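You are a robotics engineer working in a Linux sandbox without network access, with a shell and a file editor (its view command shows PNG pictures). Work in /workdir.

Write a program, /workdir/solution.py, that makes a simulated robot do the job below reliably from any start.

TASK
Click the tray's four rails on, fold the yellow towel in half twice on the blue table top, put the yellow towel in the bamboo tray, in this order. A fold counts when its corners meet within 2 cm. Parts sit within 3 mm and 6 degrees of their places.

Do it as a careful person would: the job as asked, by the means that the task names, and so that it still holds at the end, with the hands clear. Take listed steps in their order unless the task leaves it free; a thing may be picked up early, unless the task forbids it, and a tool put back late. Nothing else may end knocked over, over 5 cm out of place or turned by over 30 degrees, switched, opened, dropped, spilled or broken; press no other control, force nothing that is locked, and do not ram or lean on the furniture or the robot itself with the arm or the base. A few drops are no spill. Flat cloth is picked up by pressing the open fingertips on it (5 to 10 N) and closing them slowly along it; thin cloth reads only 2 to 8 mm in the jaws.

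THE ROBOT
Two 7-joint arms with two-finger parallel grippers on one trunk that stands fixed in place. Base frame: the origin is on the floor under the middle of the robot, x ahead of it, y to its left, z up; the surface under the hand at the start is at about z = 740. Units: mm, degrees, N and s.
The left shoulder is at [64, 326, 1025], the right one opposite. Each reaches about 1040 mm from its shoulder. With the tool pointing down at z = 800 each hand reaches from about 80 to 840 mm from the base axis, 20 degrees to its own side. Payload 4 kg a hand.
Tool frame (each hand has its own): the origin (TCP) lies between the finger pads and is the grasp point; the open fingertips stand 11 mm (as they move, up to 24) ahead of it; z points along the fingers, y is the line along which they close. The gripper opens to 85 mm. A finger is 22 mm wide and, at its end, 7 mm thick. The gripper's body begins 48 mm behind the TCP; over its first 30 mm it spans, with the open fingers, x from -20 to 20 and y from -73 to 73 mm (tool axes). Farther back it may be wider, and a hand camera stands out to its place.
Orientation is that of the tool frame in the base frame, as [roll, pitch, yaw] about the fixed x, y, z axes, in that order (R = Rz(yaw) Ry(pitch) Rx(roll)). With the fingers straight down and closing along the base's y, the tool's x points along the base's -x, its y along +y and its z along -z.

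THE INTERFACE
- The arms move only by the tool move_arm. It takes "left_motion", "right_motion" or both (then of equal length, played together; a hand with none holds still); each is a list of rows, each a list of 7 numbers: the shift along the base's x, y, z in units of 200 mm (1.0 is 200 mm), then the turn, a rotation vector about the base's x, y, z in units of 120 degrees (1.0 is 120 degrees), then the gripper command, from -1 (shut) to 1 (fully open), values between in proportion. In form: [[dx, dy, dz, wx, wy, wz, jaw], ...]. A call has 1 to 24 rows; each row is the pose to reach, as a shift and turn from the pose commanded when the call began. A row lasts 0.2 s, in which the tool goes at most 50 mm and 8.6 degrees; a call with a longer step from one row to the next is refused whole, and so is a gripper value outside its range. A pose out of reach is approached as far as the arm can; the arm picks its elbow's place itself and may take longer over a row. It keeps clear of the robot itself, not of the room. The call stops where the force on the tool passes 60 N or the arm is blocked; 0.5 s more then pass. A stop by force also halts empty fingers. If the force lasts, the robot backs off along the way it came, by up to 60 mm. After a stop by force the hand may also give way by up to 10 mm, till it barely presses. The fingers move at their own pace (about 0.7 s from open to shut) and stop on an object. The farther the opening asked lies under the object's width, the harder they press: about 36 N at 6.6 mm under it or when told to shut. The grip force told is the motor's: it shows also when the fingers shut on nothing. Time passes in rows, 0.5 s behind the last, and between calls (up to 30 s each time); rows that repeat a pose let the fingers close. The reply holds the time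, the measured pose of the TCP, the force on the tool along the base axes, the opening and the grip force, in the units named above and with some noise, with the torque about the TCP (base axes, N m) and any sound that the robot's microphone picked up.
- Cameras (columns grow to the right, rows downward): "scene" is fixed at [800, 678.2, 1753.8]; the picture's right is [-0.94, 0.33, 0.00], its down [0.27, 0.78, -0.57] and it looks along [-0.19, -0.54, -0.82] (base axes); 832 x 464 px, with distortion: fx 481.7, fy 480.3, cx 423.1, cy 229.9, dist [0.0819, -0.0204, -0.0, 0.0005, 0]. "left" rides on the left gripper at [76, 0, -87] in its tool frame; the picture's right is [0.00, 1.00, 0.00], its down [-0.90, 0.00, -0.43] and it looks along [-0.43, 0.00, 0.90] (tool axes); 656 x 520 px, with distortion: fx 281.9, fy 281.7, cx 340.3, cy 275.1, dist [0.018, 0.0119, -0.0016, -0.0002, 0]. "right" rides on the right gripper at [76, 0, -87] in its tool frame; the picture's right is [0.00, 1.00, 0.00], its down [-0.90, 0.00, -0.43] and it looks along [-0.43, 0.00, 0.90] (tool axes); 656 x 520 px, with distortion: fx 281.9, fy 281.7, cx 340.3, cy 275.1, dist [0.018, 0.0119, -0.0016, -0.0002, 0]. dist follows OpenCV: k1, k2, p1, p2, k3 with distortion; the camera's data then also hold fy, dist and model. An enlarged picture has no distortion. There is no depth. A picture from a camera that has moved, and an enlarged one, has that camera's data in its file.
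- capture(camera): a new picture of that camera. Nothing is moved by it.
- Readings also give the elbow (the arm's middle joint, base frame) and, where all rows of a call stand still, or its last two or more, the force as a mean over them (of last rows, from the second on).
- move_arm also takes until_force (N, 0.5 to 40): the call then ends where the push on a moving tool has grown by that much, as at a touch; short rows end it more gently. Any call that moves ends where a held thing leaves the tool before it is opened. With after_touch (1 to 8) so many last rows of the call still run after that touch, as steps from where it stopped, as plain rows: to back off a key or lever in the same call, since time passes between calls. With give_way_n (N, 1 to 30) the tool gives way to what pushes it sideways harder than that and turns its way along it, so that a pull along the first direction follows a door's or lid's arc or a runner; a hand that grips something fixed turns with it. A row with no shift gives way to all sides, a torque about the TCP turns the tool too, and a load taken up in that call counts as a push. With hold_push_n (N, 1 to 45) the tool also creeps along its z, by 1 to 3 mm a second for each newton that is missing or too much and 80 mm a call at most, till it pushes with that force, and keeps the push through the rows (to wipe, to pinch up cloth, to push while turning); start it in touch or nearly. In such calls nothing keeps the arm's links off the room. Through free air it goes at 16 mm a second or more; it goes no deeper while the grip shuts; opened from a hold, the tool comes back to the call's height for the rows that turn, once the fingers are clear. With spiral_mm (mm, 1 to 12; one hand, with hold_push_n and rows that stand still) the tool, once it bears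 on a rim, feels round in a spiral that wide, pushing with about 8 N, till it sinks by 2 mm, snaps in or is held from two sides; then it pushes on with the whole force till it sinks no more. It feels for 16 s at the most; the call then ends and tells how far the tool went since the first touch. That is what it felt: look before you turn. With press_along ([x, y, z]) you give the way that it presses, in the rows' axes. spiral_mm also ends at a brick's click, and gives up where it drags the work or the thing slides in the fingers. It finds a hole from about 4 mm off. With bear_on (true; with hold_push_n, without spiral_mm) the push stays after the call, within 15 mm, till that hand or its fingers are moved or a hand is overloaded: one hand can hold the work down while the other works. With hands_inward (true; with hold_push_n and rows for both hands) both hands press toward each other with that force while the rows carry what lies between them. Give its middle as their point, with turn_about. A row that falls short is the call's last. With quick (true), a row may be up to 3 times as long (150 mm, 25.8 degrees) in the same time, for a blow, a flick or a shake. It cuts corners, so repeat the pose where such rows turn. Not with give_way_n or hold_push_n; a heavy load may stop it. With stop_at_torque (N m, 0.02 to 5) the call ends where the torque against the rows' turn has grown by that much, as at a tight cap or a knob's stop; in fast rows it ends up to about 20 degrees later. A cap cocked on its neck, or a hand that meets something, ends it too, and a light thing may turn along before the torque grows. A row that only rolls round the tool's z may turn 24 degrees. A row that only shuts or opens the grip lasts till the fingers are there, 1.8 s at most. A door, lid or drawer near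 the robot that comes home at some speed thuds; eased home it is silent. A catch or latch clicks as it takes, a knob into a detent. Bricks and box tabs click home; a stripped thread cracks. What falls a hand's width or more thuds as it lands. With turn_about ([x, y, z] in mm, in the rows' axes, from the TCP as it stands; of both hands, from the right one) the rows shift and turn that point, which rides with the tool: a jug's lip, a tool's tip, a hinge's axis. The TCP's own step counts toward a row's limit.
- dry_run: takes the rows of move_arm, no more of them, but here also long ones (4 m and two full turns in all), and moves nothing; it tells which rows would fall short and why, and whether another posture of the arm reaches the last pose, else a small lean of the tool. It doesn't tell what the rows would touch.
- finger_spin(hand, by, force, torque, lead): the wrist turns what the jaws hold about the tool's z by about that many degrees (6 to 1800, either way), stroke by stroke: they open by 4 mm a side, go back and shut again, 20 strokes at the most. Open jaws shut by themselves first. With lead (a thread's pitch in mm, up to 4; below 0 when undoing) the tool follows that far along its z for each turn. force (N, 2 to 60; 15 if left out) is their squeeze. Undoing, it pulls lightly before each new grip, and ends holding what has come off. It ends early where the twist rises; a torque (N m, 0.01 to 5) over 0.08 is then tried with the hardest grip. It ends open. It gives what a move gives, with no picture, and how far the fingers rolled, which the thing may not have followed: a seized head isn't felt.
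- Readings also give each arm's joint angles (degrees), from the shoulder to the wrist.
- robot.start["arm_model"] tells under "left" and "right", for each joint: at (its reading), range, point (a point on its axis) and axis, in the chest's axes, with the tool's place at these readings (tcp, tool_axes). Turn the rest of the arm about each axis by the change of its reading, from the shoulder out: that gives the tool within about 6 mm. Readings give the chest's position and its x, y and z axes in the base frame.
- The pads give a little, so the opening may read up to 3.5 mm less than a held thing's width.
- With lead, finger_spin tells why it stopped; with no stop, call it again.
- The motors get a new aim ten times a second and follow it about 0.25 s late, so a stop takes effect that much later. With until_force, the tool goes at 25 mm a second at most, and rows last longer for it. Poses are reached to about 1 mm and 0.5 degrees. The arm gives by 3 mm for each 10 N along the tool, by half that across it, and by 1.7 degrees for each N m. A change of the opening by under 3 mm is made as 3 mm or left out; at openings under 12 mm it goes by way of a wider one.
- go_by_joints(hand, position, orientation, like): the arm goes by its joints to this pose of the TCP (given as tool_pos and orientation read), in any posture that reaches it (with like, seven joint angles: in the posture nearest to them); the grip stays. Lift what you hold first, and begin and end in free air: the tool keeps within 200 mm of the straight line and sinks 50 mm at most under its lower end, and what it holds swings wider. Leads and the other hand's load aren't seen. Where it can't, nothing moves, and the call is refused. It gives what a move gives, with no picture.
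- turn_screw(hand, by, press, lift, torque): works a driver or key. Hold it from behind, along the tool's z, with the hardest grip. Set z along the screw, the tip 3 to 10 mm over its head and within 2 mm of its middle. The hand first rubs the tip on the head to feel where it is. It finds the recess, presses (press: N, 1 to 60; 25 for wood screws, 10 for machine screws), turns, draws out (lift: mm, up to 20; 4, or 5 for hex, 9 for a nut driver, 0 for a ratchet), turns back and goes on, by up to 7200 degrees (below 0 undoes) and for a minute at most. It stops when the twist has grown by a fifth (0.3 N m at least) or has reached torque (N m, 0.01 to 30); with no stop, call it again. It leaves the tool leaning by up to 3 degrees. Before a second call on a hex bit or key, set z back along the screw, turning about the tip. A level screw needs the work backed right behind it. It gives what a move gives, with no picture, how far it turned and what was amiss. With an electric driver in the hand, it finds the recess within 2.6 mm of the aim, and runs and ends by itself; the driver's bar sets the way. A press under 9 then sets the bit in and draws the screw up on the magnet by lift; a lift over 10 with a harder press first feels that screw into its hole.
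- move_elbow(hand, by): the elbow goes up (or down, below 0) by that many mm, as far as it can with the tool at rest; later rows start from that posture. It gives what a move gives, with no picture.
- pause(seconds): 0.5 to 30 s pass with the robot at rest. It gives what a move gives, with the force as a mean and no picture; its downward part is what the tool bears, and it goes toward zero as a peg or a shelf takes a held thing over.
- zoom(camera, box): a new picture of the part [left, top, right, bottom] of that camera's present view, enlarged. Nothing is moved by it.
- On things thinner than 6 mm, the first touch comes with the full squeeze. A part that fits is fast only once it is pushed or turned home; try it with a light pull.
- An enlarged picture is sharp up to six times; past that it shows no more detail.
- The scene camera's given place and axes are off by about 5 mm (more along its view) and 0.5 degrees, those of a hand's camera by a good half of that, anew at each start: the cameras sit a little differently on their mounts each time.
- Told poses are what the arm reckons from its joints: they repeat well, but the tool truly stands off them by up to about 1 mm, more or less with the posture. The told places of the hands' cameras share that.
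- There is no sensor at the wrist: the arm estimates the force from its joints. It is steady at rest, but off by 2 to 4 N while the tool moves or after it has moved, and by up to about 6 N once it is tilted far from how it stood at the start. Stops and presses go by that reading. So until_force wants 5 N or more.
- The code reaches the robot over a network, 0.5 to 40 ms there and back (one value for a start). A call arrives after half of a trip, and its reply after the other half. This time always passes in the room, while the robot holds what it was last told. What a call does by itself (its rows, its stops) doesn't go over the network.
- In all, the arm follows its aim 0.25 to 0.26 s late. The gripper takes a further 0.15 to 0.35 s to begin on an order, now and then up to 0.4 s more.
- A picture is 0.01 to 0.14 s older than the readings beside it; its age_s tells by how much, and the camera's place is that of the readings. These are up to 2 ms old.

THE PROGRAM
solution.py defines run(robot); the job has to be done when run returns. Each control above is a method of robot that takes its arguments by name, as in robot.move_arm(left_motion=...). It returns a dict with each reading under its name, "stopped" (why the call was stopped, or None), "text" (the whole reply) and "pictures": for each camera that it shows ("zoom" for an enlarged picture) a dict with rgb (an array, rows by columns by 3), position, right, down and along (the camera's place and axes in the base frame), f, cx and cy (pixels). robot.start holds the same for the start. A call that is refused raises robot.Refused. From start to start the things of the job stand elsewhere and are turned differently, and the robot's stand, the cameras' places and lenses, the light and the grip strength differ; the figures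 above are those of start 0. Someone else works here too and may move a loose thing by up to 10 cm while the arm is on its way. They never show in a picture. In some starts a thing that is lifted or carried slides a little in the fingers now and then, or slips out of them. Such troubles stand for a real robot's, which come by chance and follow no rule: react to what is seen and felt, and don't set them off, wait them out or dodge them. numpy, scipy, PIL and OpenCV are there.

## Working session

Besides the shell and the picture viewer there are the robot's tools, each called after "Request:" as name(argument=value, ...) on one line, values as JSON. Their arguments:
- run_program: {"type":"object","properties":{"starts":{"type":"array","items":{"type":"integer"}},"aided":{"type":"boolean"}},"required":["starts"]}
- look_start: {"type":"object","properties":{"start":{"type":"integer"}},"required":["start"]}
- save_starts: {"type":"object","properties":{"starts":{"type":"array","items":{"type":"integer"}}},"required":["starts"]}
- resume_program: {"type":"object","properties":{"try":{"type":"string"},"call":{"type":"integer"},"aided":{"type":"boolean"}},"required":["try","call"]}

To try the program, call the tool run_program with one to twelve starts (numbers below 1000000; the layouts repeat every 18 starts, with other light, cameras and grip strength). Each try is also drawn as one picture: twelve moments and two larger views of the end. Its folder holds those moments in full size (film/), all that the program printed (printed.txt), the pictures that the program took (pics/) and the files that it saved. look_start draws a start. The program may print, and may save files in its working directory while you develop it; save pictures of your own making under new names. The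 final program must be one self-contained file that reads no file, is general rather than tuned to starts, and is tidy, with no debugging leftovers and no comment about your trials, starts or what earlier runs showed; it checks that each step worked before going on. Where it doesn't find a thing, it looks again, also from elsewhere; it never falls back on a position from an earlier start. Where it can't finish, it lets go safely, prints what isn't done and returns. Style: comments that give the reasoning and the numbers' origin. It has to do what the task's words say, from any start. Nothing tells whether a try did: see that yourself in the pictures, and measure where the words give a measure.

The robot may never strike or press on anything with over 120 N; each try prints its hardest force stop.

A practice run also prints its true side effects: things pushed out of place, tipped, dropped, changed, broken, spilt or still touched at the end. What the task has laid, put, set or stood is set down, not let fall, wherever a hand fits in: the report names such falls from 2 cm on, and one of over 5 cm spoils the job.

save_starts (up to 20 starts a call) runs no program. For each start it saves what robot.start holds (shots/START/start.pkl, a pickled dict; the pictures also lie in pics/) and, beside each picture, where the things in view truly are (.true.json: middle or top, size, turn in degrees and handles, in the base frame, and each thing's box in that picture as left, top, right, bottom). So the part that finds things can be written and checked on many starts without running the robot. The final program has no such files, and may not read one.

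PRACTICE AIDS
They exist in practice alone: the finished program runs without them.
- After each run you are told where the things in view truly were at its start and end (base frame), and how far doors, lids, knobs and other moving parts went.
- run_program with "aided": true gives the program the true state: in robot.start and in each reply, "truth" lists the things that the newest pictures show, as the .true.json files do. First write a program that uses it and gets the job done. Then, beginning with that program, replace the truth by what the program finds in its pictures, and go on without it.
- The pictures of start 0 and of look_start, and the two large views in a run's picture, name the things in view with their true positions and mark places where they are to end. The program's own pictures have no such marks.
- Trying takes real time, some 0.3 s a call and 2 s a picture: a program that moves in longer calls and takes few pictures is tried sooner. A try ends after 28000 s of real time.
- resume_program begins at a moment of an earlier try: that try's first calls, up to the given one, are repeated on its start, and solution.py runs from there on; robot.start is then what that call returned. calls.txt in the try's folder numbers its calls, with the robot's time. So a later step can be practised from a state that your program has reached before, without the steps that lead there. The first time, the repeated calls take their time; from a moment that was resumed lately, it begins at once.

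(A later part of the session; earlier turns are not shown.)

```bash
cd /workdir; ls; ls dev; wc -l dev/*.py; cat dev/b.sh
```

```text
dev
pics
runs
shots
solution.py
start0
an1.py
b.sh
crop.py
cx.py
d24.py
dbg.py
ds.py
ed.py
ex.py
ld.py
lib.py
m1.py
m2.py
m3.py
mont.py
off.py
old
ortho.py
q.sh
queue
rails.py
railwork.py
rows.py
s.sh
sum.sh
t1.py
t2.py
t3.py
t4.py
t5.py
t6.py
t7.py
t8.py
t9.py
t_inhand.py
t_inhand2.py
t_rails.py
t_roll.py
t_roll2.py
towel.py
towelwork.py
tray.py
v.sh
x1.py
x2.py
x3.py
x4.py
x5.py
x6.py
x7.py
x8.py
xq.py
    18 dev/an1.py
    11 dev/crop.py
    37 dev/cx.py
     2 dev/d24.py
    67 dev/dbg.py
    15 dev/ds.py
     4 dev/ed.py
   110 dev/ex.py
    10 dev/ld.py
   370 dev/lib.py
    10 dev/m1.py
     5 dev/m2.py
     9 dev/m3.py
    13 dev/mont.py
    13 dev/off.py
     8 dev/ortho.py
   154 dev/rails.py
   365 dev/railwork.py
    10 dev/rows.py
     8 dev/t1.py
     9 dev/t2.py
    26 dev/t3.py
    10 dev/t4.py
     7 dev/t5.py
    18 dev/t6.py
     5 dev/t7.py
    12 dev/t8.py
     8 dev/t9.py
    16 dev/t_inhand.py
     3 dev/t_inhand2.py
    19 dev/t_rails.py
    28 dev/t_roll.py
    12 dev/t_roll2.py
   103 dev/towel.py
   245 dev/towelwork.py
    91 dev/tray.py
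     9 dev/x1.py
    18 dev/x2.py
    18 dev/x3.py
    25 dev/x4.py
    19 dev/x5.py
    20 dev/x6.py
    26 dev/x7.py
    19 dev/x8.py
    11 dev/xq.py
  2016 total
#!/bin/sh
cd /workdir/dev; F=""; for f in lib tray rails railwork towel towelwork; do [ -f $f.py ] && F="$F $f.py"; done
cat $F dbg.py "$@" > ../solution.py; python3 -m py_compile ../solution.py && rm -rf ../__pycache__; date
```

```bash
cd /workdir/dev; cat towelwork.py
```

```text
# ---------------------------------------------------------------- handling cloth

def tray_gap(bench, xy):
    """How far xy lies from the tray's outline."""
    local = (np.asarray(xy) - bench.tray[:2]) @ np.array([way(bench.tray[2]), across(way(bench.tray[2]))]).T
    return np.linalg.norm(np.maximum(np.abs(local) - TRAY_HALF, 0), axis=-1)


def near_x(bench):
    """How near to the robot cloth may lie."""
    return max(bench.table[0] - TABLE_HALF[0] + 25, 390.0)


def free_y(bench, width, wanted):
    """The y nearest to wanted at which cloth of that width lies clear of the tray and of the top's left edge."""
    return min(max(wanted, tray_box(bench.tray)[:, 1].max() + width / 2 + 40),
               bench.table[1] + TABLE_HALF[1] - width / 2 - 40)


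def see_towel(bench, distance=420.0):
    """The whole towel in one picture of the right hand's camera, which is the calibrated one."""
    xy = bench.table - [50, 0] if bench.towel is None else bench.towel
    for shift in (None, (-60, 120), (-60, -200), (80, 0), (-120, 260)):
        if shift:
            xy, distance = bench.table + shift, 540.0
        for _ in range(3):
            view = bench.look_at("right", xy, distance)
            update_tray(bench, view)
            try:
                cloth = Cloth(bench, view)
            except Mishap:
                break
            bench.towel = cloth.middle
            if cloth.whole and dist(cloth.middle, xy) < 100:
                return cloth
            xy, distance = cloth.middle, min(distance + 70 * (not cloth.whole), 560.0)
    raise Stuck("the towel was not found")


def abreast(middle, heading, gap, z, lean=(0.0, 0.0), opening=0.0):
    """Both hands with their fingertips that far apart; heading leads from the right hand to the left."""
    return {h: reaching(h, at(middle + SIDE[h] * way(heading) * gap / 2, z), heading, np.asarray(lean, float), opening)
            for h in HANDS}


def press_down(bench, cloth, poses):
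    """Set the fingertips on the cloth with 7 N, after a last look that it still lies as it did."""
    bench.go_empty(30, **{h: changed(poses[h], shift=(0, 0, 110)) if h in poses else aside(h) for h in HANDS})
    if cloth.has_moved(bench.look(max(poses))):
        raise Mishap("the towel has been moved")
    bench.move(**poses)
    bench.move(**{h: bench.q[h] for h in poses}, rest=6, hold_push_n=7, press_along=DOWN)


def carry(bench, stations, step=22.0):
    """Take the held cloth through these poses of the hands, and make sure that it is still held."""
    bench.move(**{h: [s[h] for s in stations] for h in stations[0]}, step=step)
    if min(bench.width(h) for h in stations[0]) < 0.8:
        raise Mishap("the cloth slipped from the fingers")


def swing_round(start, end, gap):
    """Stations from one (middle, heading, z) to another that keep the cloth between the hands taut."""
    return [abreast(*(np.add(a, np.subtract(b, a) * t) for a, b in zip(start[:2], end[:2])), gap, start[2] + t * (end[2] - start[2]))
            for t in np.linspace(0, 1, 2 + int(abs(end[1] - start[1]) / 15))]


def pinch(bench, cloth, middle, heading, gap, span, creep=(0.0, 0.0)):
    """Press the open fingertips on the cloth and shut them along it. With creep, a level direction,
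    the hands move so that the finger on that side stands still."""
    press_down(bench, cloth, abreast(middle, heading, gap, TABLE_Z + 12, opening=span))
    bench.move(**{h: [changed(bench.q[h], opening=w, shift=at(creep, 0) * (span - w) / 2)
                      for w in np.linspace(span - 4, 0, int(span / 5))] for h in HANDS}, rest=2, hold_push_n=7)
    if min(bench.width(h) for h in HANDS) < 0.8:
        unpinch(bench, span, creep)
        raise Mishap("the fingers missed the cloth")


def unpinch(bench, span, creep=(0.0, 0.0)):
    """The pinch in reverse: the pressed fingertips draw the ridge flat as they open."""
    bench.move(**{h: bench.q[h] for h in HANDS}, rest=6, hold_push_n=5)
    bench.move(**{h: [changed(bench.q[h], opening=w, shift=at(creep, 0) * (bench.width(h) - w) / 2)
                      for w in np.linspace(8, span, int(span / 5))] for h in HANDS}, rest=2, hold_push_n=5)


def let_go(bench):
    low = [h for h in HANDS if bench.q[h][2] < CARRY_Z or bench.q[h][6] < 30]
    if low:
        bench.move(**{h: changed(bench.q[h], opening=max(bench.q[h][6], 50)) for h in low})
        for hand in low:
            bench.lift(hand, CARRY_Z + 40)


# ---------------------------------------------------------------- spreading the towel

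CORNERS = np.array([(1, -1), (1, 1), (-1, 1), (-1, -1)])      # by the signs of x and y


def between(a, b):
    """Middle and heading for the hands at two points: the left one takes what lies left, or farther out."""
    return (a + b) / 2, 55 + wrap(angle(a - b) - 55, 180)


def slide(bench, cloth, tracks):
    """Press shut fingertips on the cloth and slide them along one or two tracks of equal length.
    A pinch near a corner would curl it for good; a fingertip just slips once the cloth is taut."""
    if len(tracks) == 2:
        heading = between(tracks[0][0], tracks[1][0])[1]
        tracks = dict(zip(HANDS, sorted(tracks, key=lambda t: -t[0] @ way(heading))))
        # Side by side the hands need 150 mm; for less they lean apart.
        lean = max(0.0, 150 - dist(tracks["left"][0], tracks["right"][0])) / 4 * way(heading)
    else:
        heading, lean = 90.0, np.zeros(2)
        tracks = {min(HANDS, key=lambda h: dist(SHOULDER[h][:2], np.mean(tracks[0], axis=0))): tracks[0]}

    def fingertip(hand, xy, z):
        return reaching(hand, at(xy, z), heading - 90, -SIDE[hand] * lean, 0)

    press_down(bench, cloth, {h: fingertip(h, t[0], TABLE_Z + 8) for h, t in tracks.items()})
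    bench.move(**{h: [fingertip(h, xy, tip_of(bench.q[h])[2]) for xy in t[1:]] for h, t in tracks.items()},
               step=12, hold_push_n=7, press_along=DOWN)
    bench.move(**{h: fingertip(h, tip_of(bench.q[h]), CARRY_Z) for h in tracks})
    bench.move(**{h: changed(bench.q[h], opening=85) for h in tracks})


def handle(bench, cloth, corner):
    """Where to press on the cloth to draw out that corner (signs of x and y), and how surely it is one."""
    out = (cloth.outline - cloth.middle) * corner
    merit = out.sum(1) / 280 + cloth.pointed
    merit[(out.min(1) < 0) | (tray_gap(bench, cloth.outline) < 40) | (bench.inside(cloth.outline) < 10)] = -1
    k = merit.argmax()
    return cloth.outline[k] + 16 * unit(cloth.inner(k) - cloth.outline[k]), max(cloth.pointed[k], 0.3) * (merit[k] > 0)


def draw_out(bench, cloth, size, drawn):
    """Slide the two corners that gain most by it to where the flat towel has them. drawn counts, for each
    corner, how much it has been drawn lately: one that did not follow must not be tried for ever."""
    half = size / 2
    centre = np.array([near_x(bench) + half[0], free_y(bench, size[1], 80)])
    starts, sure = map(np.array, zip(*(handle(bench, cloth, corner) for corner in CORNERS)))
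    goals = centre + CORNERS * (half - 12)
    best = (0.0, None, None)
    for picks in ([0, 1], [1, 2], [2, 3], [3, 0], [0, 2], [1, 3], [0], [1], [2], [3]):
        if sure[picks].min() == 0 or (len(picks) == 2 and dist(*starts[picks]) < 70):
            continue
        # Cloth can't be pushed. So the hands part first, and then go on only along the line between them.
        shift = np.zeros(2)
        for k in picks:
            shift = np.where((starts[k] - goals[k] - shift) * CORNERS[k] > 0, starts[k] - goals[k], shift)
        ends = goals[picks] + shift * (CORNERS[picks].sum(0) != 0)
        gain = sure[picks] ** 2 / (1 + drawn[picks]) @ np.minimum(np.linalg.norm(ends - starts[picks], axis=1) + 5, 120)
        # A pull along a diagonal shears the weave.
        gain *= 0.6 if picks in ([0, 2], [1, 3]) else 1
        if gain > best[0]:
            best = (gain, picks, [[starts[k], goals[k] + shift, end] for k, end in zip(picks, ends)])
    if best[1] is None:
        raise Mishap("no corner of the towel can be reached")
    slide(bench, cloth, best[2])
    drawn /= 2
    drawn[best[1]] += 1
    bench.towel = (centre + cloth.middle) / 2


def unroll(bench, cloth, shape, k):
    """Slide that side of the cloth inward: a flap folded under it clings to the table and rolls out."""
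    a, b = shape.side(k)
    inward, along = unit(shape.side_middle(k + 2) - shape.side_middle(k)), unit(b - a)
    # The flaps that are left at this stage are up to 50 mm deep, and take twice that to roll out.
    slide(bench, cloth, [[(a + b) / 2 + s * along + depth * inward for depth in (70, 190)] for s in (-110, 110)])


def spread(bench):
    """Work the towel until it lies flat and square within reach: a fold is only as true as that."""
    drawn, unrolled, before = np.zeros(4), np.zeros(4), 0.0
    for stroke in range(24):
        cloth = see_towel(bench)
        shape = cloth.shape(0)
        size = TOWEL if shape.size[0] > 380 else TOWEL[::-1]
        short = np.tile(size[::-1], 2) - shape.lengths
        # A flat towel measures within 7 mm in every way; a stubborn one is allowed more by and by.
        allowed = 8 + max(stroke - 9, 0)
        tucked = shape.faults.max() > allowed or short.max() > allowed + 2
        if not tucked and shape.skew < allowed + 3 and shape.corners[:, 0].min() < near_x(bench) + 15:
            return cloth, shape
        try:
            if tucked and 0.8 < cloth.area < before + 0.08:
                k = np.argmax(shape.faults + np.maximum(np.roll(short, 1), np.roll(short, -1)) / 2 - 15 * unrolled)
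                unroll(bench, cloth, shape, k)
                unrolled[k] += 1
                drawn[:], before = 0, 0.0
            else:
                draw_out(bench, cloth, size, drawn)
                before = cloth.area
        except Mishap as mishap:
            print("Trying again, because", mishap)
            let_go(bench)
    raise Stuck("the towel would not lie flat")


# ---------------------------------------------------------------- folding

def fold(bench, cloth, shape, place, direction, inset, span=66.0):
    """Pinch up the line that halves the cloth's length near both its ends, so that the halves hang down
    together, and lay them down about that place, their free ends pointing in that direction."""
    k = shape.size.argmin()
    width, length = np.sort(shape.size)
    middle, heading = between(shape.side_middle(k), shape.side_middle(k + 2))
    gap, hang, ahead = width - 2 * inset, (length - span) / 2, way(direction)
    pinch(bench, cloth, middle, heading, gap, span)
    room = np.abs(ahead) * (length / 4 + 25) + np.abs(across(ahead)) * width / 2
    bench.towel = np.array([max(place[0], near_x(bench) + room[0] - 10), free_y(bench, 2 * room[1], place[1])]) - 25 * ahead
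    end = bench.towel + ahead * (length / 4 - hang + 10)
    top = TABLE_Z + hang + 45
    carry(bench, [abreast(middle, heading, gap, top)], 20)
    carry(bench, swing_round((middle, heading, top), (end + ahead * (hang + 85), direction + 90, top - 15), gap), 20)
    # The hems touch down at a flat angle, so that they trail instead of stubbing. In the end the
    # fingers tip over with the ridge that they hold, and draw back off it.
    carry(bench, [abreast(end + ahead * s, direction + 90, gap, TABLE_Z + z, ahead * lean)
                  for s, z, lean in ((hang + 10, hang - 5, 0), (0.4 * hang + 5, 0.4 * hang + 5, 18), (0, 12, 32))], 15)
    bench.move(**{h: changed(bench.q[h], opening=22) for h in HANDS})
    bench.move(**{h: [changed(bench.q[h], shift=at(-50 * ahead, z), lean=ahead * lean) for z, lean in ((28, 25), (130, 0))]
                  for h in HANDS}, step=18)
    let_go(bench)


def stow(bench, cloth):
    """Carry the twice folded towel into the tray, which stands crosswise within reach of both hands."""
    shape = cloth.shape(-20)
    span, gap, lap = 85.0, shape.size[1] - 52, 26.0
    free = shape.size[0] - span - lap
    heading = angle(np.subtract(*shape.side(2)))
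    ahead = way(heading - 90)
    held = shape.side_middle(2) + ahead * (lap + span)
    pinch(bench, cloth, held - ahead * span / 2, heading, gap, span, ahead)
    turn = 90 + wrap(bench.tray[2] - 90, 180)
    inward = way(turn - 90)
    goal = bench.tray[:2] + inward * (shape.size[0] / 2 - free)
    carry(bench, [abreast(held + 0.6 * free * ahead, heading, gap, TABLE_Z + free + 10)]
          + swing_round((held + free * ahead, heading, 900), (goal + inward * free, turn, 900), gap), 15)
    carry(bench, [abreast(goal + inward * s, turn, gap, FLOOR_Z + z) for s, z in ((free, free + 15), (-8, lap + 8), (5, 10), (0, 9))], 15)
    unpinch(bench, span, inward)
    bench.towel = bench.tray[:2]
    let_go(bench)
```

```bash
cd /workdir/dev; cat lib.py towel.py
```

```text
from collections import namedtuple

import cv2
import numpy as np
from scipy import ndimage
from scipy.optimize import least_squares
from scipy.spatial.transform import Rotation

HANDS = ("left", "right")
OTHER = {"left": "right", "right": "left"}
SIDE = {"left": 1.0, "right": -1.0}
SHOULDER = {"left": np.array([64.0, 326.0, 1025.0]), "right": np.array([64.0, -326.0, 1025.0])}
UPPER_ARM, FOREARM, WRIST = 421.0, 314.0, 310.0     # from the arm model; WRIST ends at the TCP
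REACH = 712.0                               # shoulder to wrist: 735 with a straight elbow, less a margin
TIP = 24.0                                  # nearly shut fingertips stand this far ahead of the TCP
CAMERA = np.array([76.0, 0.0, -87.0])       # a hand camera's place in the tool frame
GAZE = np.array([-0.125, 0.0, 0.992])       # halfway between the picture's top and the fingertips
TABLE_Z = 740.0
TABLE_HALF = np.array([314.0, 487.0])       # of the blue top, along x and y
UP, DOWN = np.array([0.0, 0.0, 1.0]), [0.0, 0.0, -1.0]


class Mishap(Exception):
    """A step went wrong in a way that a new look and another try may mend."""


class Stuck(Exception):
    """A step can't be done; the text says why."""


def unit(v):
    v = np.asarray(v, float)
    return v / max(np.linalg.norm(v), 1e-9)


def way(deg):
    return np.array([np.cos(np.radians(deg)), np.sin(np.radians(deg))])


def angle(v):
    return float(np.degrees(np.arctan2(v[1], v[0])))


def wrap(deg, period=360.0):
    return (deg + period / 2) % period - period / 2


def across(v):
    return np.array([-v[1], v[0]])


def at(xy, z):
    return np.array([xy[0], xy[1], z], float)


def dist(a, b):
    return float(np.linalg.norm(np.asarray(a, float) - np.asarray(b, float)))


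def ramp(value, low, high):
    return np.clip((value - low) / (high - low), 0, 1)


def grid(centre, heading, half, z, cell):
    """Points of a level rectangle; rows run along heading, columns to its left."""
    u = np.arange(-half[0], half[0] + cell / 2, cell)[:, None, None]
    v = np.arange(-half[1], half[1] + cell / 2, cell)[None, :, None]
    return at(centre, z) + u * at(way(heading), 0) + v * at(across(way(heading)), 0)


def disc(radius):
    return cv2.getStructuringElement(cv2.MORPH_ELLIPSE, (2 * int(round(radius)) + 1,) * 2)


def largest_patch(mask):
    labels, count = ndimage.label(mask)
    return labels == 1 + np.bincount(labels.ravel())[1:].argmax() if count else mask


# ---------------------------------------------------------------- poses

def pose(point, heading, lean=(0.0, 0.0), opening=85.0):
    """A hand's state as [x, y, z, heading, lean x, lean y, opening].

    heading is the compass direction of the tool's x (the camera's side) with the fingers
    down; it is never wrapped, so that paths keep off the wrist's stop at about +-180.
    lean then tips the fingers toward that level direction by its length in degrees."""
    return np.array([*point, heading, *lean, opening], float)


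def swing(lean):
    return Rotation.from_rotvec([lean[1], -lean[0], 0.0], degrees=True).as_matrix()


def axes(q):
    c, s = way(q[3])
    return swing(q[4:6]) @ np.array([[c, s, 0.0], [s, -c, 0.0], [0.0, 0.0, -1.0]])


def changed(q, point=None, heading=None, lean=None, opening=None, shift=(0, 0, 0)):
    return pose((q[:3] if point is None else np.asarray(point, float)) + shift,
                q[3] if heading is None else heading, q[4:6] if lean is None else lean,
                q[6] if opening is None else opening)


def tip_of(q):
    return q[:3] + TIP * axes(q)[:, 2]


def tip_pose(tip, heading, lean=(0.0, 0.0), opening=85.0):
    """The pose that has the shut fingertips at that point."""
    q = pose(tip, heading, lean, opening)
    q[:3] -= TIP * axes(q)[:, 2]
    return q


def in_reach(hand, q):
    """Whether the arm, elbow up, gets there without straightening or bending the wrist to its stop (117)."""
    z = axes(q)[:, 2]
    line = q[:3] - WRIST * z - SHOULDER[hand]
    span = np.linalg.norm(line)
    if not 300 < span <= REACH:
        return False
    line /= span
    at_wrist = np.arccos((span ** 2 + FOREARM ** 2 - UPPER_ARM ** 2) / (2 * span * FOREARM))
    forearm = line * np.cos(at_wrist) - unit(UP - line[2] * line) * np.sin(at_wrist)
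    return forearm @ z > np.cos(np.radians(107))


def outward(hand, point):
    return angle(np.asarray(point[:2]) - SHOULDER[hand][:2])


def heading_near(hand, point, heading, period=360.0):
    """The same heading, counted from the middle of the wrist's range (camera outward)."""
    middle = outward(hand, point)
    return middle + wrap(heading - middle, period)


def reaching(hand, tip, heading, lean=(0.0, 0.0), opening=85.0):
    """Fingertips at tip, leaning away from the shoulder by as little as the reach demands."""
    for extra in range(0, 90, 2):
        q = tip_pose(tip, heading, lean + extra * way(outward(hand, tip)), opening)
        if in_reach(hand, q):
            return q
    return tip_pose(tip, heading, lean, opening)


def viewing(hand, point, heading, distance):
    """The pose that has point in the middle of what the hand's camera sees past the open fingers."""
    for lean in range(0, 60, 2):
        q = pose(point, heading, lean * way(outward(hand, point)))
        q[:3] -= axes(q) @ (CAMERA + distance * GAZE)
        if in_reach(hand, q):
            break
    return q


def aside(hand):
    """Where an idle hand waits, clear of the other arm and of its camera's view."""
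    return pose((400.0, 400.0 * SIDE[hand], 1020.0), 0.0)


# ---------------------------------------------------------------- pictures

class View:
    """A hand camera's picture, freed of distortion, with its colours measured against the blue top.

    red is log(R/G) and yellow is log(G/B), each less the top's own value, so that neither shade nor
    colour cast matters. Measured (red, yellow): top (0, 0), rail (0.45, 0.3), tray (0.4, 0.52),
    towel (0.45, 0.9 and more), the towel's stripes (0.25, 0.3)."""

    def __init__(self, picture, mount, opening, tint=None):
        self.K = np.array([[picture["f"], 0, picture["cx"]],
                           [0, picture.get("fy", picture["f"]), picture["cy"]], [0, 0, 1.0]])
        self.told = (np.array(picture["position"], float),
                     np.array([picture["right"], picture["down"], picture["along"]], float))
        self.correct(mount)
        rows, cols = picture["rgb"].shape[:2]
        u, v = cv2.initUndistortRectifyMap(self.K, np.array(picture.get("dist", np.zeros(5)), float),
                                           None, self.K, (cols, rows), cv2.CV_32FC1)
        rgb = cv2.remap(picture["rgb"].astype(np.float32), u, v, cv2.INTER_LINEAR, None, cv2.BORDER_REPLICATE)
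        self.log = np.log(cv2.GaussianBlur(rgb, (0, 0), 0.6) + 12.0)
        # The fingertips begin 0.10 to 0.16 below the optical axis, the knuckles 0.33 below it.
        side, low = np.abs(u - self.K[0, 2]) / self.K[0, 0], (v - self.K[1, 2]) / self.K[1, 1]
        gap, tips = opening / 255.0, 0.08 + 0.06 * opening / 85.0
        fingers = (low > tips) & (side > gap - 0.04) & (side < gap + 0.16 + 1.2 * (low - tips))
        self.seen = (u > 1) & (u < cols - 2) & (v > 1) & (v < rows - 2) & ~fingers & (low < 0.30)
        chroma = self.log[..., :2] - self.log[..., 1:]
        if tint is None:        # the top is the one large bluish thing in a first, wide view
            tint = chroma[self.seen][np.argsort(chroma[self.seen].sum(1))[self.seen.sum() // 8]]
        like_top = self.seen & (np.abs(chroma - tint).max(2) < 0.1)
        self.tint = np.median(chroma[like_top], axis=0) if like_top.sum() > 5000 else tint
        self.red, self.yellow = np.moveaxis(chroma - self.tint, 2, 0)
        self.blue = self.seen & (np.abs(self.red) < 0.14) & (np.abs(self.yellow) < 0.2)
        self.dyed = self.seen & (self.yellow - self.red > 0.4) & (self.yellow > 0.7)

    def correct(self, mount):
        """mount: how far the camera truly sits off its told place (mm) and axes (degrees)."""
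        place, R = self.told
        self.place = place + mount[:3] @ R
        self.R = Rotation.from_rotvec(mount[3:], degrees=True).as_matrix() @ R

    def pixels(self, points):
        c = (np.asarray(points, float) - self.place) @ self.R.T @ self.K.T
        return np.clip(c[..., :2] / np.maximum(c[..., 2:], 1e-3), -5000, 5000)

    def on_level(self, pixels, z):
        rays = np.column_stack([pixels, np.ones(len(pixels))]) @ np.linalg.inv(self.K).T @ self.R
        return self.place + rays * ((z - self.place[2]) / rays[:, 2])[:, None]

    def sample(self, points, image):
        """The image's values at a 2-d array of points; 0 outside the picture."""
        uv = self.pixels(points).astype(np.float32)
        return cv2.remap(image.astype(np.float32), uv[..., 0], uv[..., 1], cv2.INTER_LINEAR)

    def shows(self, points):
        return self.sample(points, self.seen) > 0.99

    def region(self, outline):
        """The pixels within a convex outline of points in space."""
        mask = np.zeros(self.seen.shape, np.uint8)
        ahead = outline[(outline - self.place) @ self.R[2] > 30]
        if len(ahead):
            cv2.fillConvexPoly(mask, cv2.convexHull(np.round(self.pixels(ahead)).astype(np.int32)), 1)
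        return mask > 0

    def edges(self, points, normals, span):
        """For each point of an expected outline: how far out (mm) the colour changes most."""
        steps = np.linspace(-span, span, 41)
        line = points[:, None] + steps[None, :, None] * normals[:, None]
        profile = ndimage.gaussian_filter1d(self.sample(line, self.log), 1.0, axis=1)
        slope = np.linalg.norm(np.gradient(profile, steps, axis=1), axis=2)
        k = np.clip(slope.argmax(1), 1, len(steps) - 2)
        a, b, c = (slope[np.arange(len(k)), k + i] for i in (-1, 0, 1))
        between = np.clip(0.5 * (a - c) / np.minimum(a - 2 * b + c, -1e-6), -1, 1)
        return steps[k] + between * (steps[1] - steps[0])


# ---------------------------------------------------------------- the robot at its table

class Bench:
    """The arms and their cameras, with what is known of the table and the tray."""

    def __init__(self, robot):
        self.robot = robot
        self.q = {h: pose((0, 0, 0), -180.0 * SIDE[h]) for h in HANDS}
        self.mount = {h: np.zeros(6) for h in HANDS}
        self.tint = {h: None for h in HANDS}
        self.table = None           # middle of the blue top
        self.overview = []
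        self.tray = None            # x, y and the heading of its length
        self.tray_home = None       # where the tray is to go back to, once it has been pulled away
        self.filled = set()         # sides of the tray that have their rail
        self.clicks = 0
        self.towel = None           # where to look for the towel first
        self.take(robot.start)

    def take(self, reply):
        """Rows are relative, so each call starts from the pose that was last measured."""
        self.reply = reply
        self.clicks += "snap" in str(reply.get("heard"))
        for h in HANDS:
            R = Rotation.from_euler("xyz", reply[h + "_orientation"], degrees=True).as_matrix()
            lean = unit(R[:2, 2]) * np.degrees(np.arccos(np.clip(-R[2, 2], -1, 1)))
            heading = angle((swing(lean).T @ R)[:2, 0])
            old = self.q[h]
            self.q[h] = pose(reply[h + "_tool_pos"], old[3] + wrap(heading - old[3]), lean, old[6])

    def width(self, hand):
        return self.reply[hand + "_grip_width"]

    def rows(self, hand, states):
        start = self.q[hand]
        return [[*((q[:3] - start[:3]) / 200.0),
                 *(Rotation.from_matrix(axes(q) @ axes(start).T).as_rotvec(degrees=True) / 120.0),
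                 float(np.clip(q[6] / 42.5 - 1, -1, 1))] for q in states]

    def move(self, step=42.0, turn=7.5, rest=0, **goals):
        """Go through one pose or a list of poses for each hand named, in rows of at most step mm and
        turn degrees; other keywords go to move_arm. Tells whether a touch that was asked for ended it."""
        paths = {h: np.atleast_2d(goals.pop(h)) for h in HANDS if h in goals}
        states = {h: [] for h in paths}
        last = {h: self.q[h] for h in paths}
        for k in range(len(next(iter(paths.values())))):
            gaps = [paths[h][k] - last[h] for h in paths]
            n = int(np.ceil(max(max(np.linalg.norm(g[:3]) / step, np.linalg.norm(g[3:6]) / turn, 1)
                                for g in gaps)))
            for h, gap in zip(paths, gaps):
                states[h] += [last[h] + gap * (i + 1) / n for i in range(n)]
                last[h] = paths[h][k]
        for h in paths:
            states[h] += [last[h]] * rest
        total = len(states[h])
        size = int(np.ceil(total / np.ceil(total / 20)))
        for i in range(0, total, size):
            part = {h: states[h][i:i + size] for h in paths}
            try:
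                reply = self.robot.move_arm(**{h + "_motion": self.rows(h, part[h]) for h in paths}, **goals)
            except self.robot.Refused as refusal:
                raise Mishap(f"a move was refused: {refusal}")
            for h in paths:
                self.q[h] = part[h][-1].copy()
            self.take(reply)
            if reply["stopped"] and "as much as was asked" in reply["stopped"]:
                return True
            if reply["stopped"] and "spiral_mm" not in goals:
                raise Mishap(reply["stopped"].split(";")[0])
            if "out of reach" in reply["text"]:
                raise Mishap("a pose was out of reach")
        return False

    def reset_posture(self, hand, q):
        """Go to q with the shoulder bent forward and the elbow up: all joints are mid-range there."""
        side, bearing = SIDE[hand], outward(hand, q)
        like = [-side * bearing, 25, 0, 85, 0, 70, -side * (q[3] - bearing)]
        reply = self.robot.go_by_joints(
            hand=hand, position=q[:3].tolist(), like=[float(a) for a in like],
            orientation=Rotation.from_matrix(axes(q)).as_euler("xyz", degrees=True).tolist())
        self.q[hand] = changed(q, opening=self.q[hand][6])
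        self.take(reply)

    def go_empty(self, drift=60, **goals):
        """Move empty hands high over the table. Near the shoulder the arm's first and third joints
        drift apart, until the elbow sinks or a joint meets its stop: that is set right here."""
        for hand, q in goals.items():
            joints = self.reply[hand + "_joint angles"]
            if abs(joints[2]) > drift or joints[3] < 0:
                self.lift(hand, 950)
                self.reset_posture(hand, pose((520.0, 300.0 * SIDE[hand], 1000.0), 0.0))
        self.move(**goals)

    def grip(self, hand, opening):
        self.move(**{hand: changed(self.q[hand], opening=opening)})

    def lift(self, hand, z):
        """Straight up to z at least, leaning only if the reach demands it."""
        q = self.q[hand]
        if q[2] < z:
            self.move(**{hand: reaching(hand, tip_of(q) + (z - q[2]) * UP, q[3], q[4:6], q[6])})

    def look(self, hand):
        picture = self.robot.capture(camera=hand)["pictures"][hand]
        view = View(picture, self.mount[hand], self.width(hand), self.tint[hand])
        self.tint[hand] = view.tint
        return view

    def look_at(self, hand, xy, distance, heading=0.0):
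        """A picture of that place on the table, with the other hand out of the way."""
        self.go_empty(**{OTHER[hand]: aside(OTHER[hand]), hand: viewing(hand, at(xy, TABLE_Z), heading, distance)})
        return self.look(hand)

    def look_over(self):
        """Two pictures, the left hand's and the right hand's, that together show all within reach."""
        self.go_empty(**{h: viewing(h, at(self.table + [-70, 240 * SIDE[h]], TABLE_Z), 0, 530) for h in HANDS})
        self.overview = [self.look(hand) for hand in HANDS]
        return self.overview

    def inside(self, xy):
        """How far xy lies within the edges of the blue top."""
        return (TABLE_HALF - np.abs(np.asarray(xy)[..., :2] - self.table)).min(-1)


def find_table(views):
    """The middle of the top's rectangle that takes in the most blue and the least else."""
    cell = 4.0
    level = grid((620.0, 0.0), 0, (700, 900), TABLE_Z, cell)
    votes = sum(v.sample(level, 2.0 * largest_patch(v.blue) - v.seen) for v in views)
    score = ndimage.uniform_filter(votes, 2 * (TABLE_HALF // cell) + 1, mode="constant")
    return level[np.unravel_index(score.argmax(), score.shape)][:2]


# ---------------------------------------------------------------- seeing the towel

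TOWEL = np.array([450.0, 313.0])    # length and width, measured flat
CELL = 2.0


class Shape(namedtuple("Shape", "corners faults")):
    """A quadrilateral. Side k runs from corner k to the next; its fault is how far the outline strays from it."""

    def side(self, k):
        return self.corners[k % 4], self.corners[(k + 1) % 4]

    def side_middle(self, k):
        return np.mean(self.side(k), axis=0)

    @property
    def size(self):
        """From side 2 to side 0, and from side 3 to side 1."""
        return np.array([dist(self.side_middle(k), self.side_middle(k + 2)) for k in (0, 1)])

    @property
    def lengths(self):
        return np.array([dist(*self.side(k)) for k in range(4)])

    @property
    def skew(self):
        """The difference of the diagonals."""
        return abs(dist(*self.corners[::2]) - dist(*self.corners[1::2]))


def tray_box(tray):
    return np.array([at(tray[:2] + u * way(tray[2]) * TRAY_HALF[0] + v * across(way(tray[2])) * TRAY_HALF[1], z)
                     for u in (-1, 1) for v in (-1, 1) for z in (TABLE_Z, RAIL_TOP)])


def fourfold(image):
    """Edge directions as complex numbers that are alike for edges at right angles."""
    g = ndimage.gaussian_filter(image, 0.8, order=(1, 0)) + 1j * ndimage.gaussian_filter(image, 0.8, order=(0, 1))
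    return g ** 4 / (np.abs(g) ** 2 + 1e-9)


class Cloth:
    """The towel from above, on a map of the top whose rows run along x and whose columns run along y."""

    def __init__(self, bench, view, z=TABLE_Z + 2):
        level = grid(bench.table, 0, TABLE_HALF + 60, z, CELL)
        self.view, self.xy = view, level[..., :2]
        red, self.yellow, seen = view.sample(level, view.red), view.sample(level, view.yellow), view.shows(level)
        dyed = view.sample(level, view.dyed) > 0.5
        # On the blue, all that is reddish is towel. Before wood or the floor only its dye tells it.
        on_blue = seen & (bench.inside(level) > 5) & (view.sample(level, view.region(tray_box(bench.tray))) == 0)
        mask = ndimage.binary_closing(ndimage.binary_opening(dyed, disc(1)), disc(5)) | (on_blue & (red > 0.2))
        labels, count = ndimage.label(ndimage.binary_opening(mask, disc(1)))
        self.mask = ndimage.binary_fill_holes(labels == 1 + np.bincount(labels[dyed], minlength=count + 2)[1:].argmax())
        self.area = self.mask.sum() * CELL ** 2 / TOWEL.prod()      # as a share of the flat towel's
        if self.area < 0.05:
            raise Mishap("the towel is not in the picture")
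        self.middle = self.xy[self.mask].mean(0)
        self.whole = seen[ndimage.binary_dilation(self.mask, disc(2))].all()
        self.weave = fourfold(self.yellow) * ndimage.binary_erosion(self.mask, disc(2))
        contour = max(cv2.findContours(self.mask.astype(np.uint8), cv2.RETR_EXTERNAL, cv2.CHAIN_APPROX_NONE)[0], key=len)
        cells = tuple(contour[:, 0, ::-1].T)
        self.outline = self.xy[cells]
        # The share of a disc round a point of the outline that is cloth: a quarter at a corner, half on a hem.
        share = cv2.filter2D(self.mask.astype(np.float32), -1, disc(20) / disc(20).sum())[cells]
        share += np.linspace(0, 1e-4, len(share))       # no ties
        self.pointed = ramp(-share, -0.40, -0.27) * (share == ndimage.minimum_filter1d(share, 41, mode="wrap"))

    def inner(self, k):
        """A point well on the cloth behind point k of the outline."""
        return self.xy[self.mask & (np.linalg.norm(self.xy - self.outline[k], axis=2) < 42)].mean(0)

    def has_moved(self, view):
        """Whether that picture shows blue top well within the outline, or dye well outside it."""
        level = np.dstack([self.xy, np.full(self.mask.shape, TABLE_Z + 2)])
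        depth = CELL * (ndimage.distance_transform_edt(self.mask) - ndimage.distance_transform_edt(~self.mask))
        blue, dyed = view.sample(level, view.blue) > 0.9, view.sample(level, view.dyed) > 0.9
        # What stands up from the top seems to lie farther out, the more so the lower the camera is.
        margin = 10 if self.shape(0).faults.max() < 8 and self.area > 0.4 else 70
        return (blue & (depth > margin / 3 + 3)).sum() + (dyed & (depth < -margin)).sum() > 150

    def shape(self, toward):
        """The four straight sides that the outline keeps to most. Side 0 faces along the plaid, about
        toward that heading; the others follow to the left. Cloth shears, so each side may be askew."""
        heading = toward + wrap(np.degrees(np.angle(self.weave.sum())) / 4 - toward, 90)
        lines = []
        for k in range(4):
            normals = way(heading + 90 * k + np.arange(-12.0, 12.1))
            out = self.outline @ normals
            levels = out.max(0) - np.arange(0.0, 36.0)[:, None]
            votes = (np.abs(out[:, None] - levels) < 2.5).sum(0)
            i, j = np.unravel_index(votes.argmax(), votes.shape)
            on = self.outline[np.abs(out[:, j] - levels[i, j]) < 4]
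            normal = np.linalg.eigh(np.cov(on.T) + 100 * np.eye(2) - 100 * np.outer(normals[:, j], normals[:, j]))[1][:, 0]
            normal *= np.sign(normal @ normals[:, j])
            lines.append([*normal, on.mean(0) @ normal + CELL / 2])
        lines = np.array(lines)
        corners = np.array([np.linalg.solve(lines[[k - 1, k], :2], lines[[k - 1, k], 2]) for k in range(4)])
        gaps = [np.linalg.norm(np.linspace(a, b, 60)[:, None] - self.outline, axis=2).min(1).max()
                for a, b in zip(corners, np.roll(corners, -1, 0))]
        return Shape(corners, np.maximum(gaps, (self.outline @ lines[:, :2].T - lines[:, 2]).max(0)))
```

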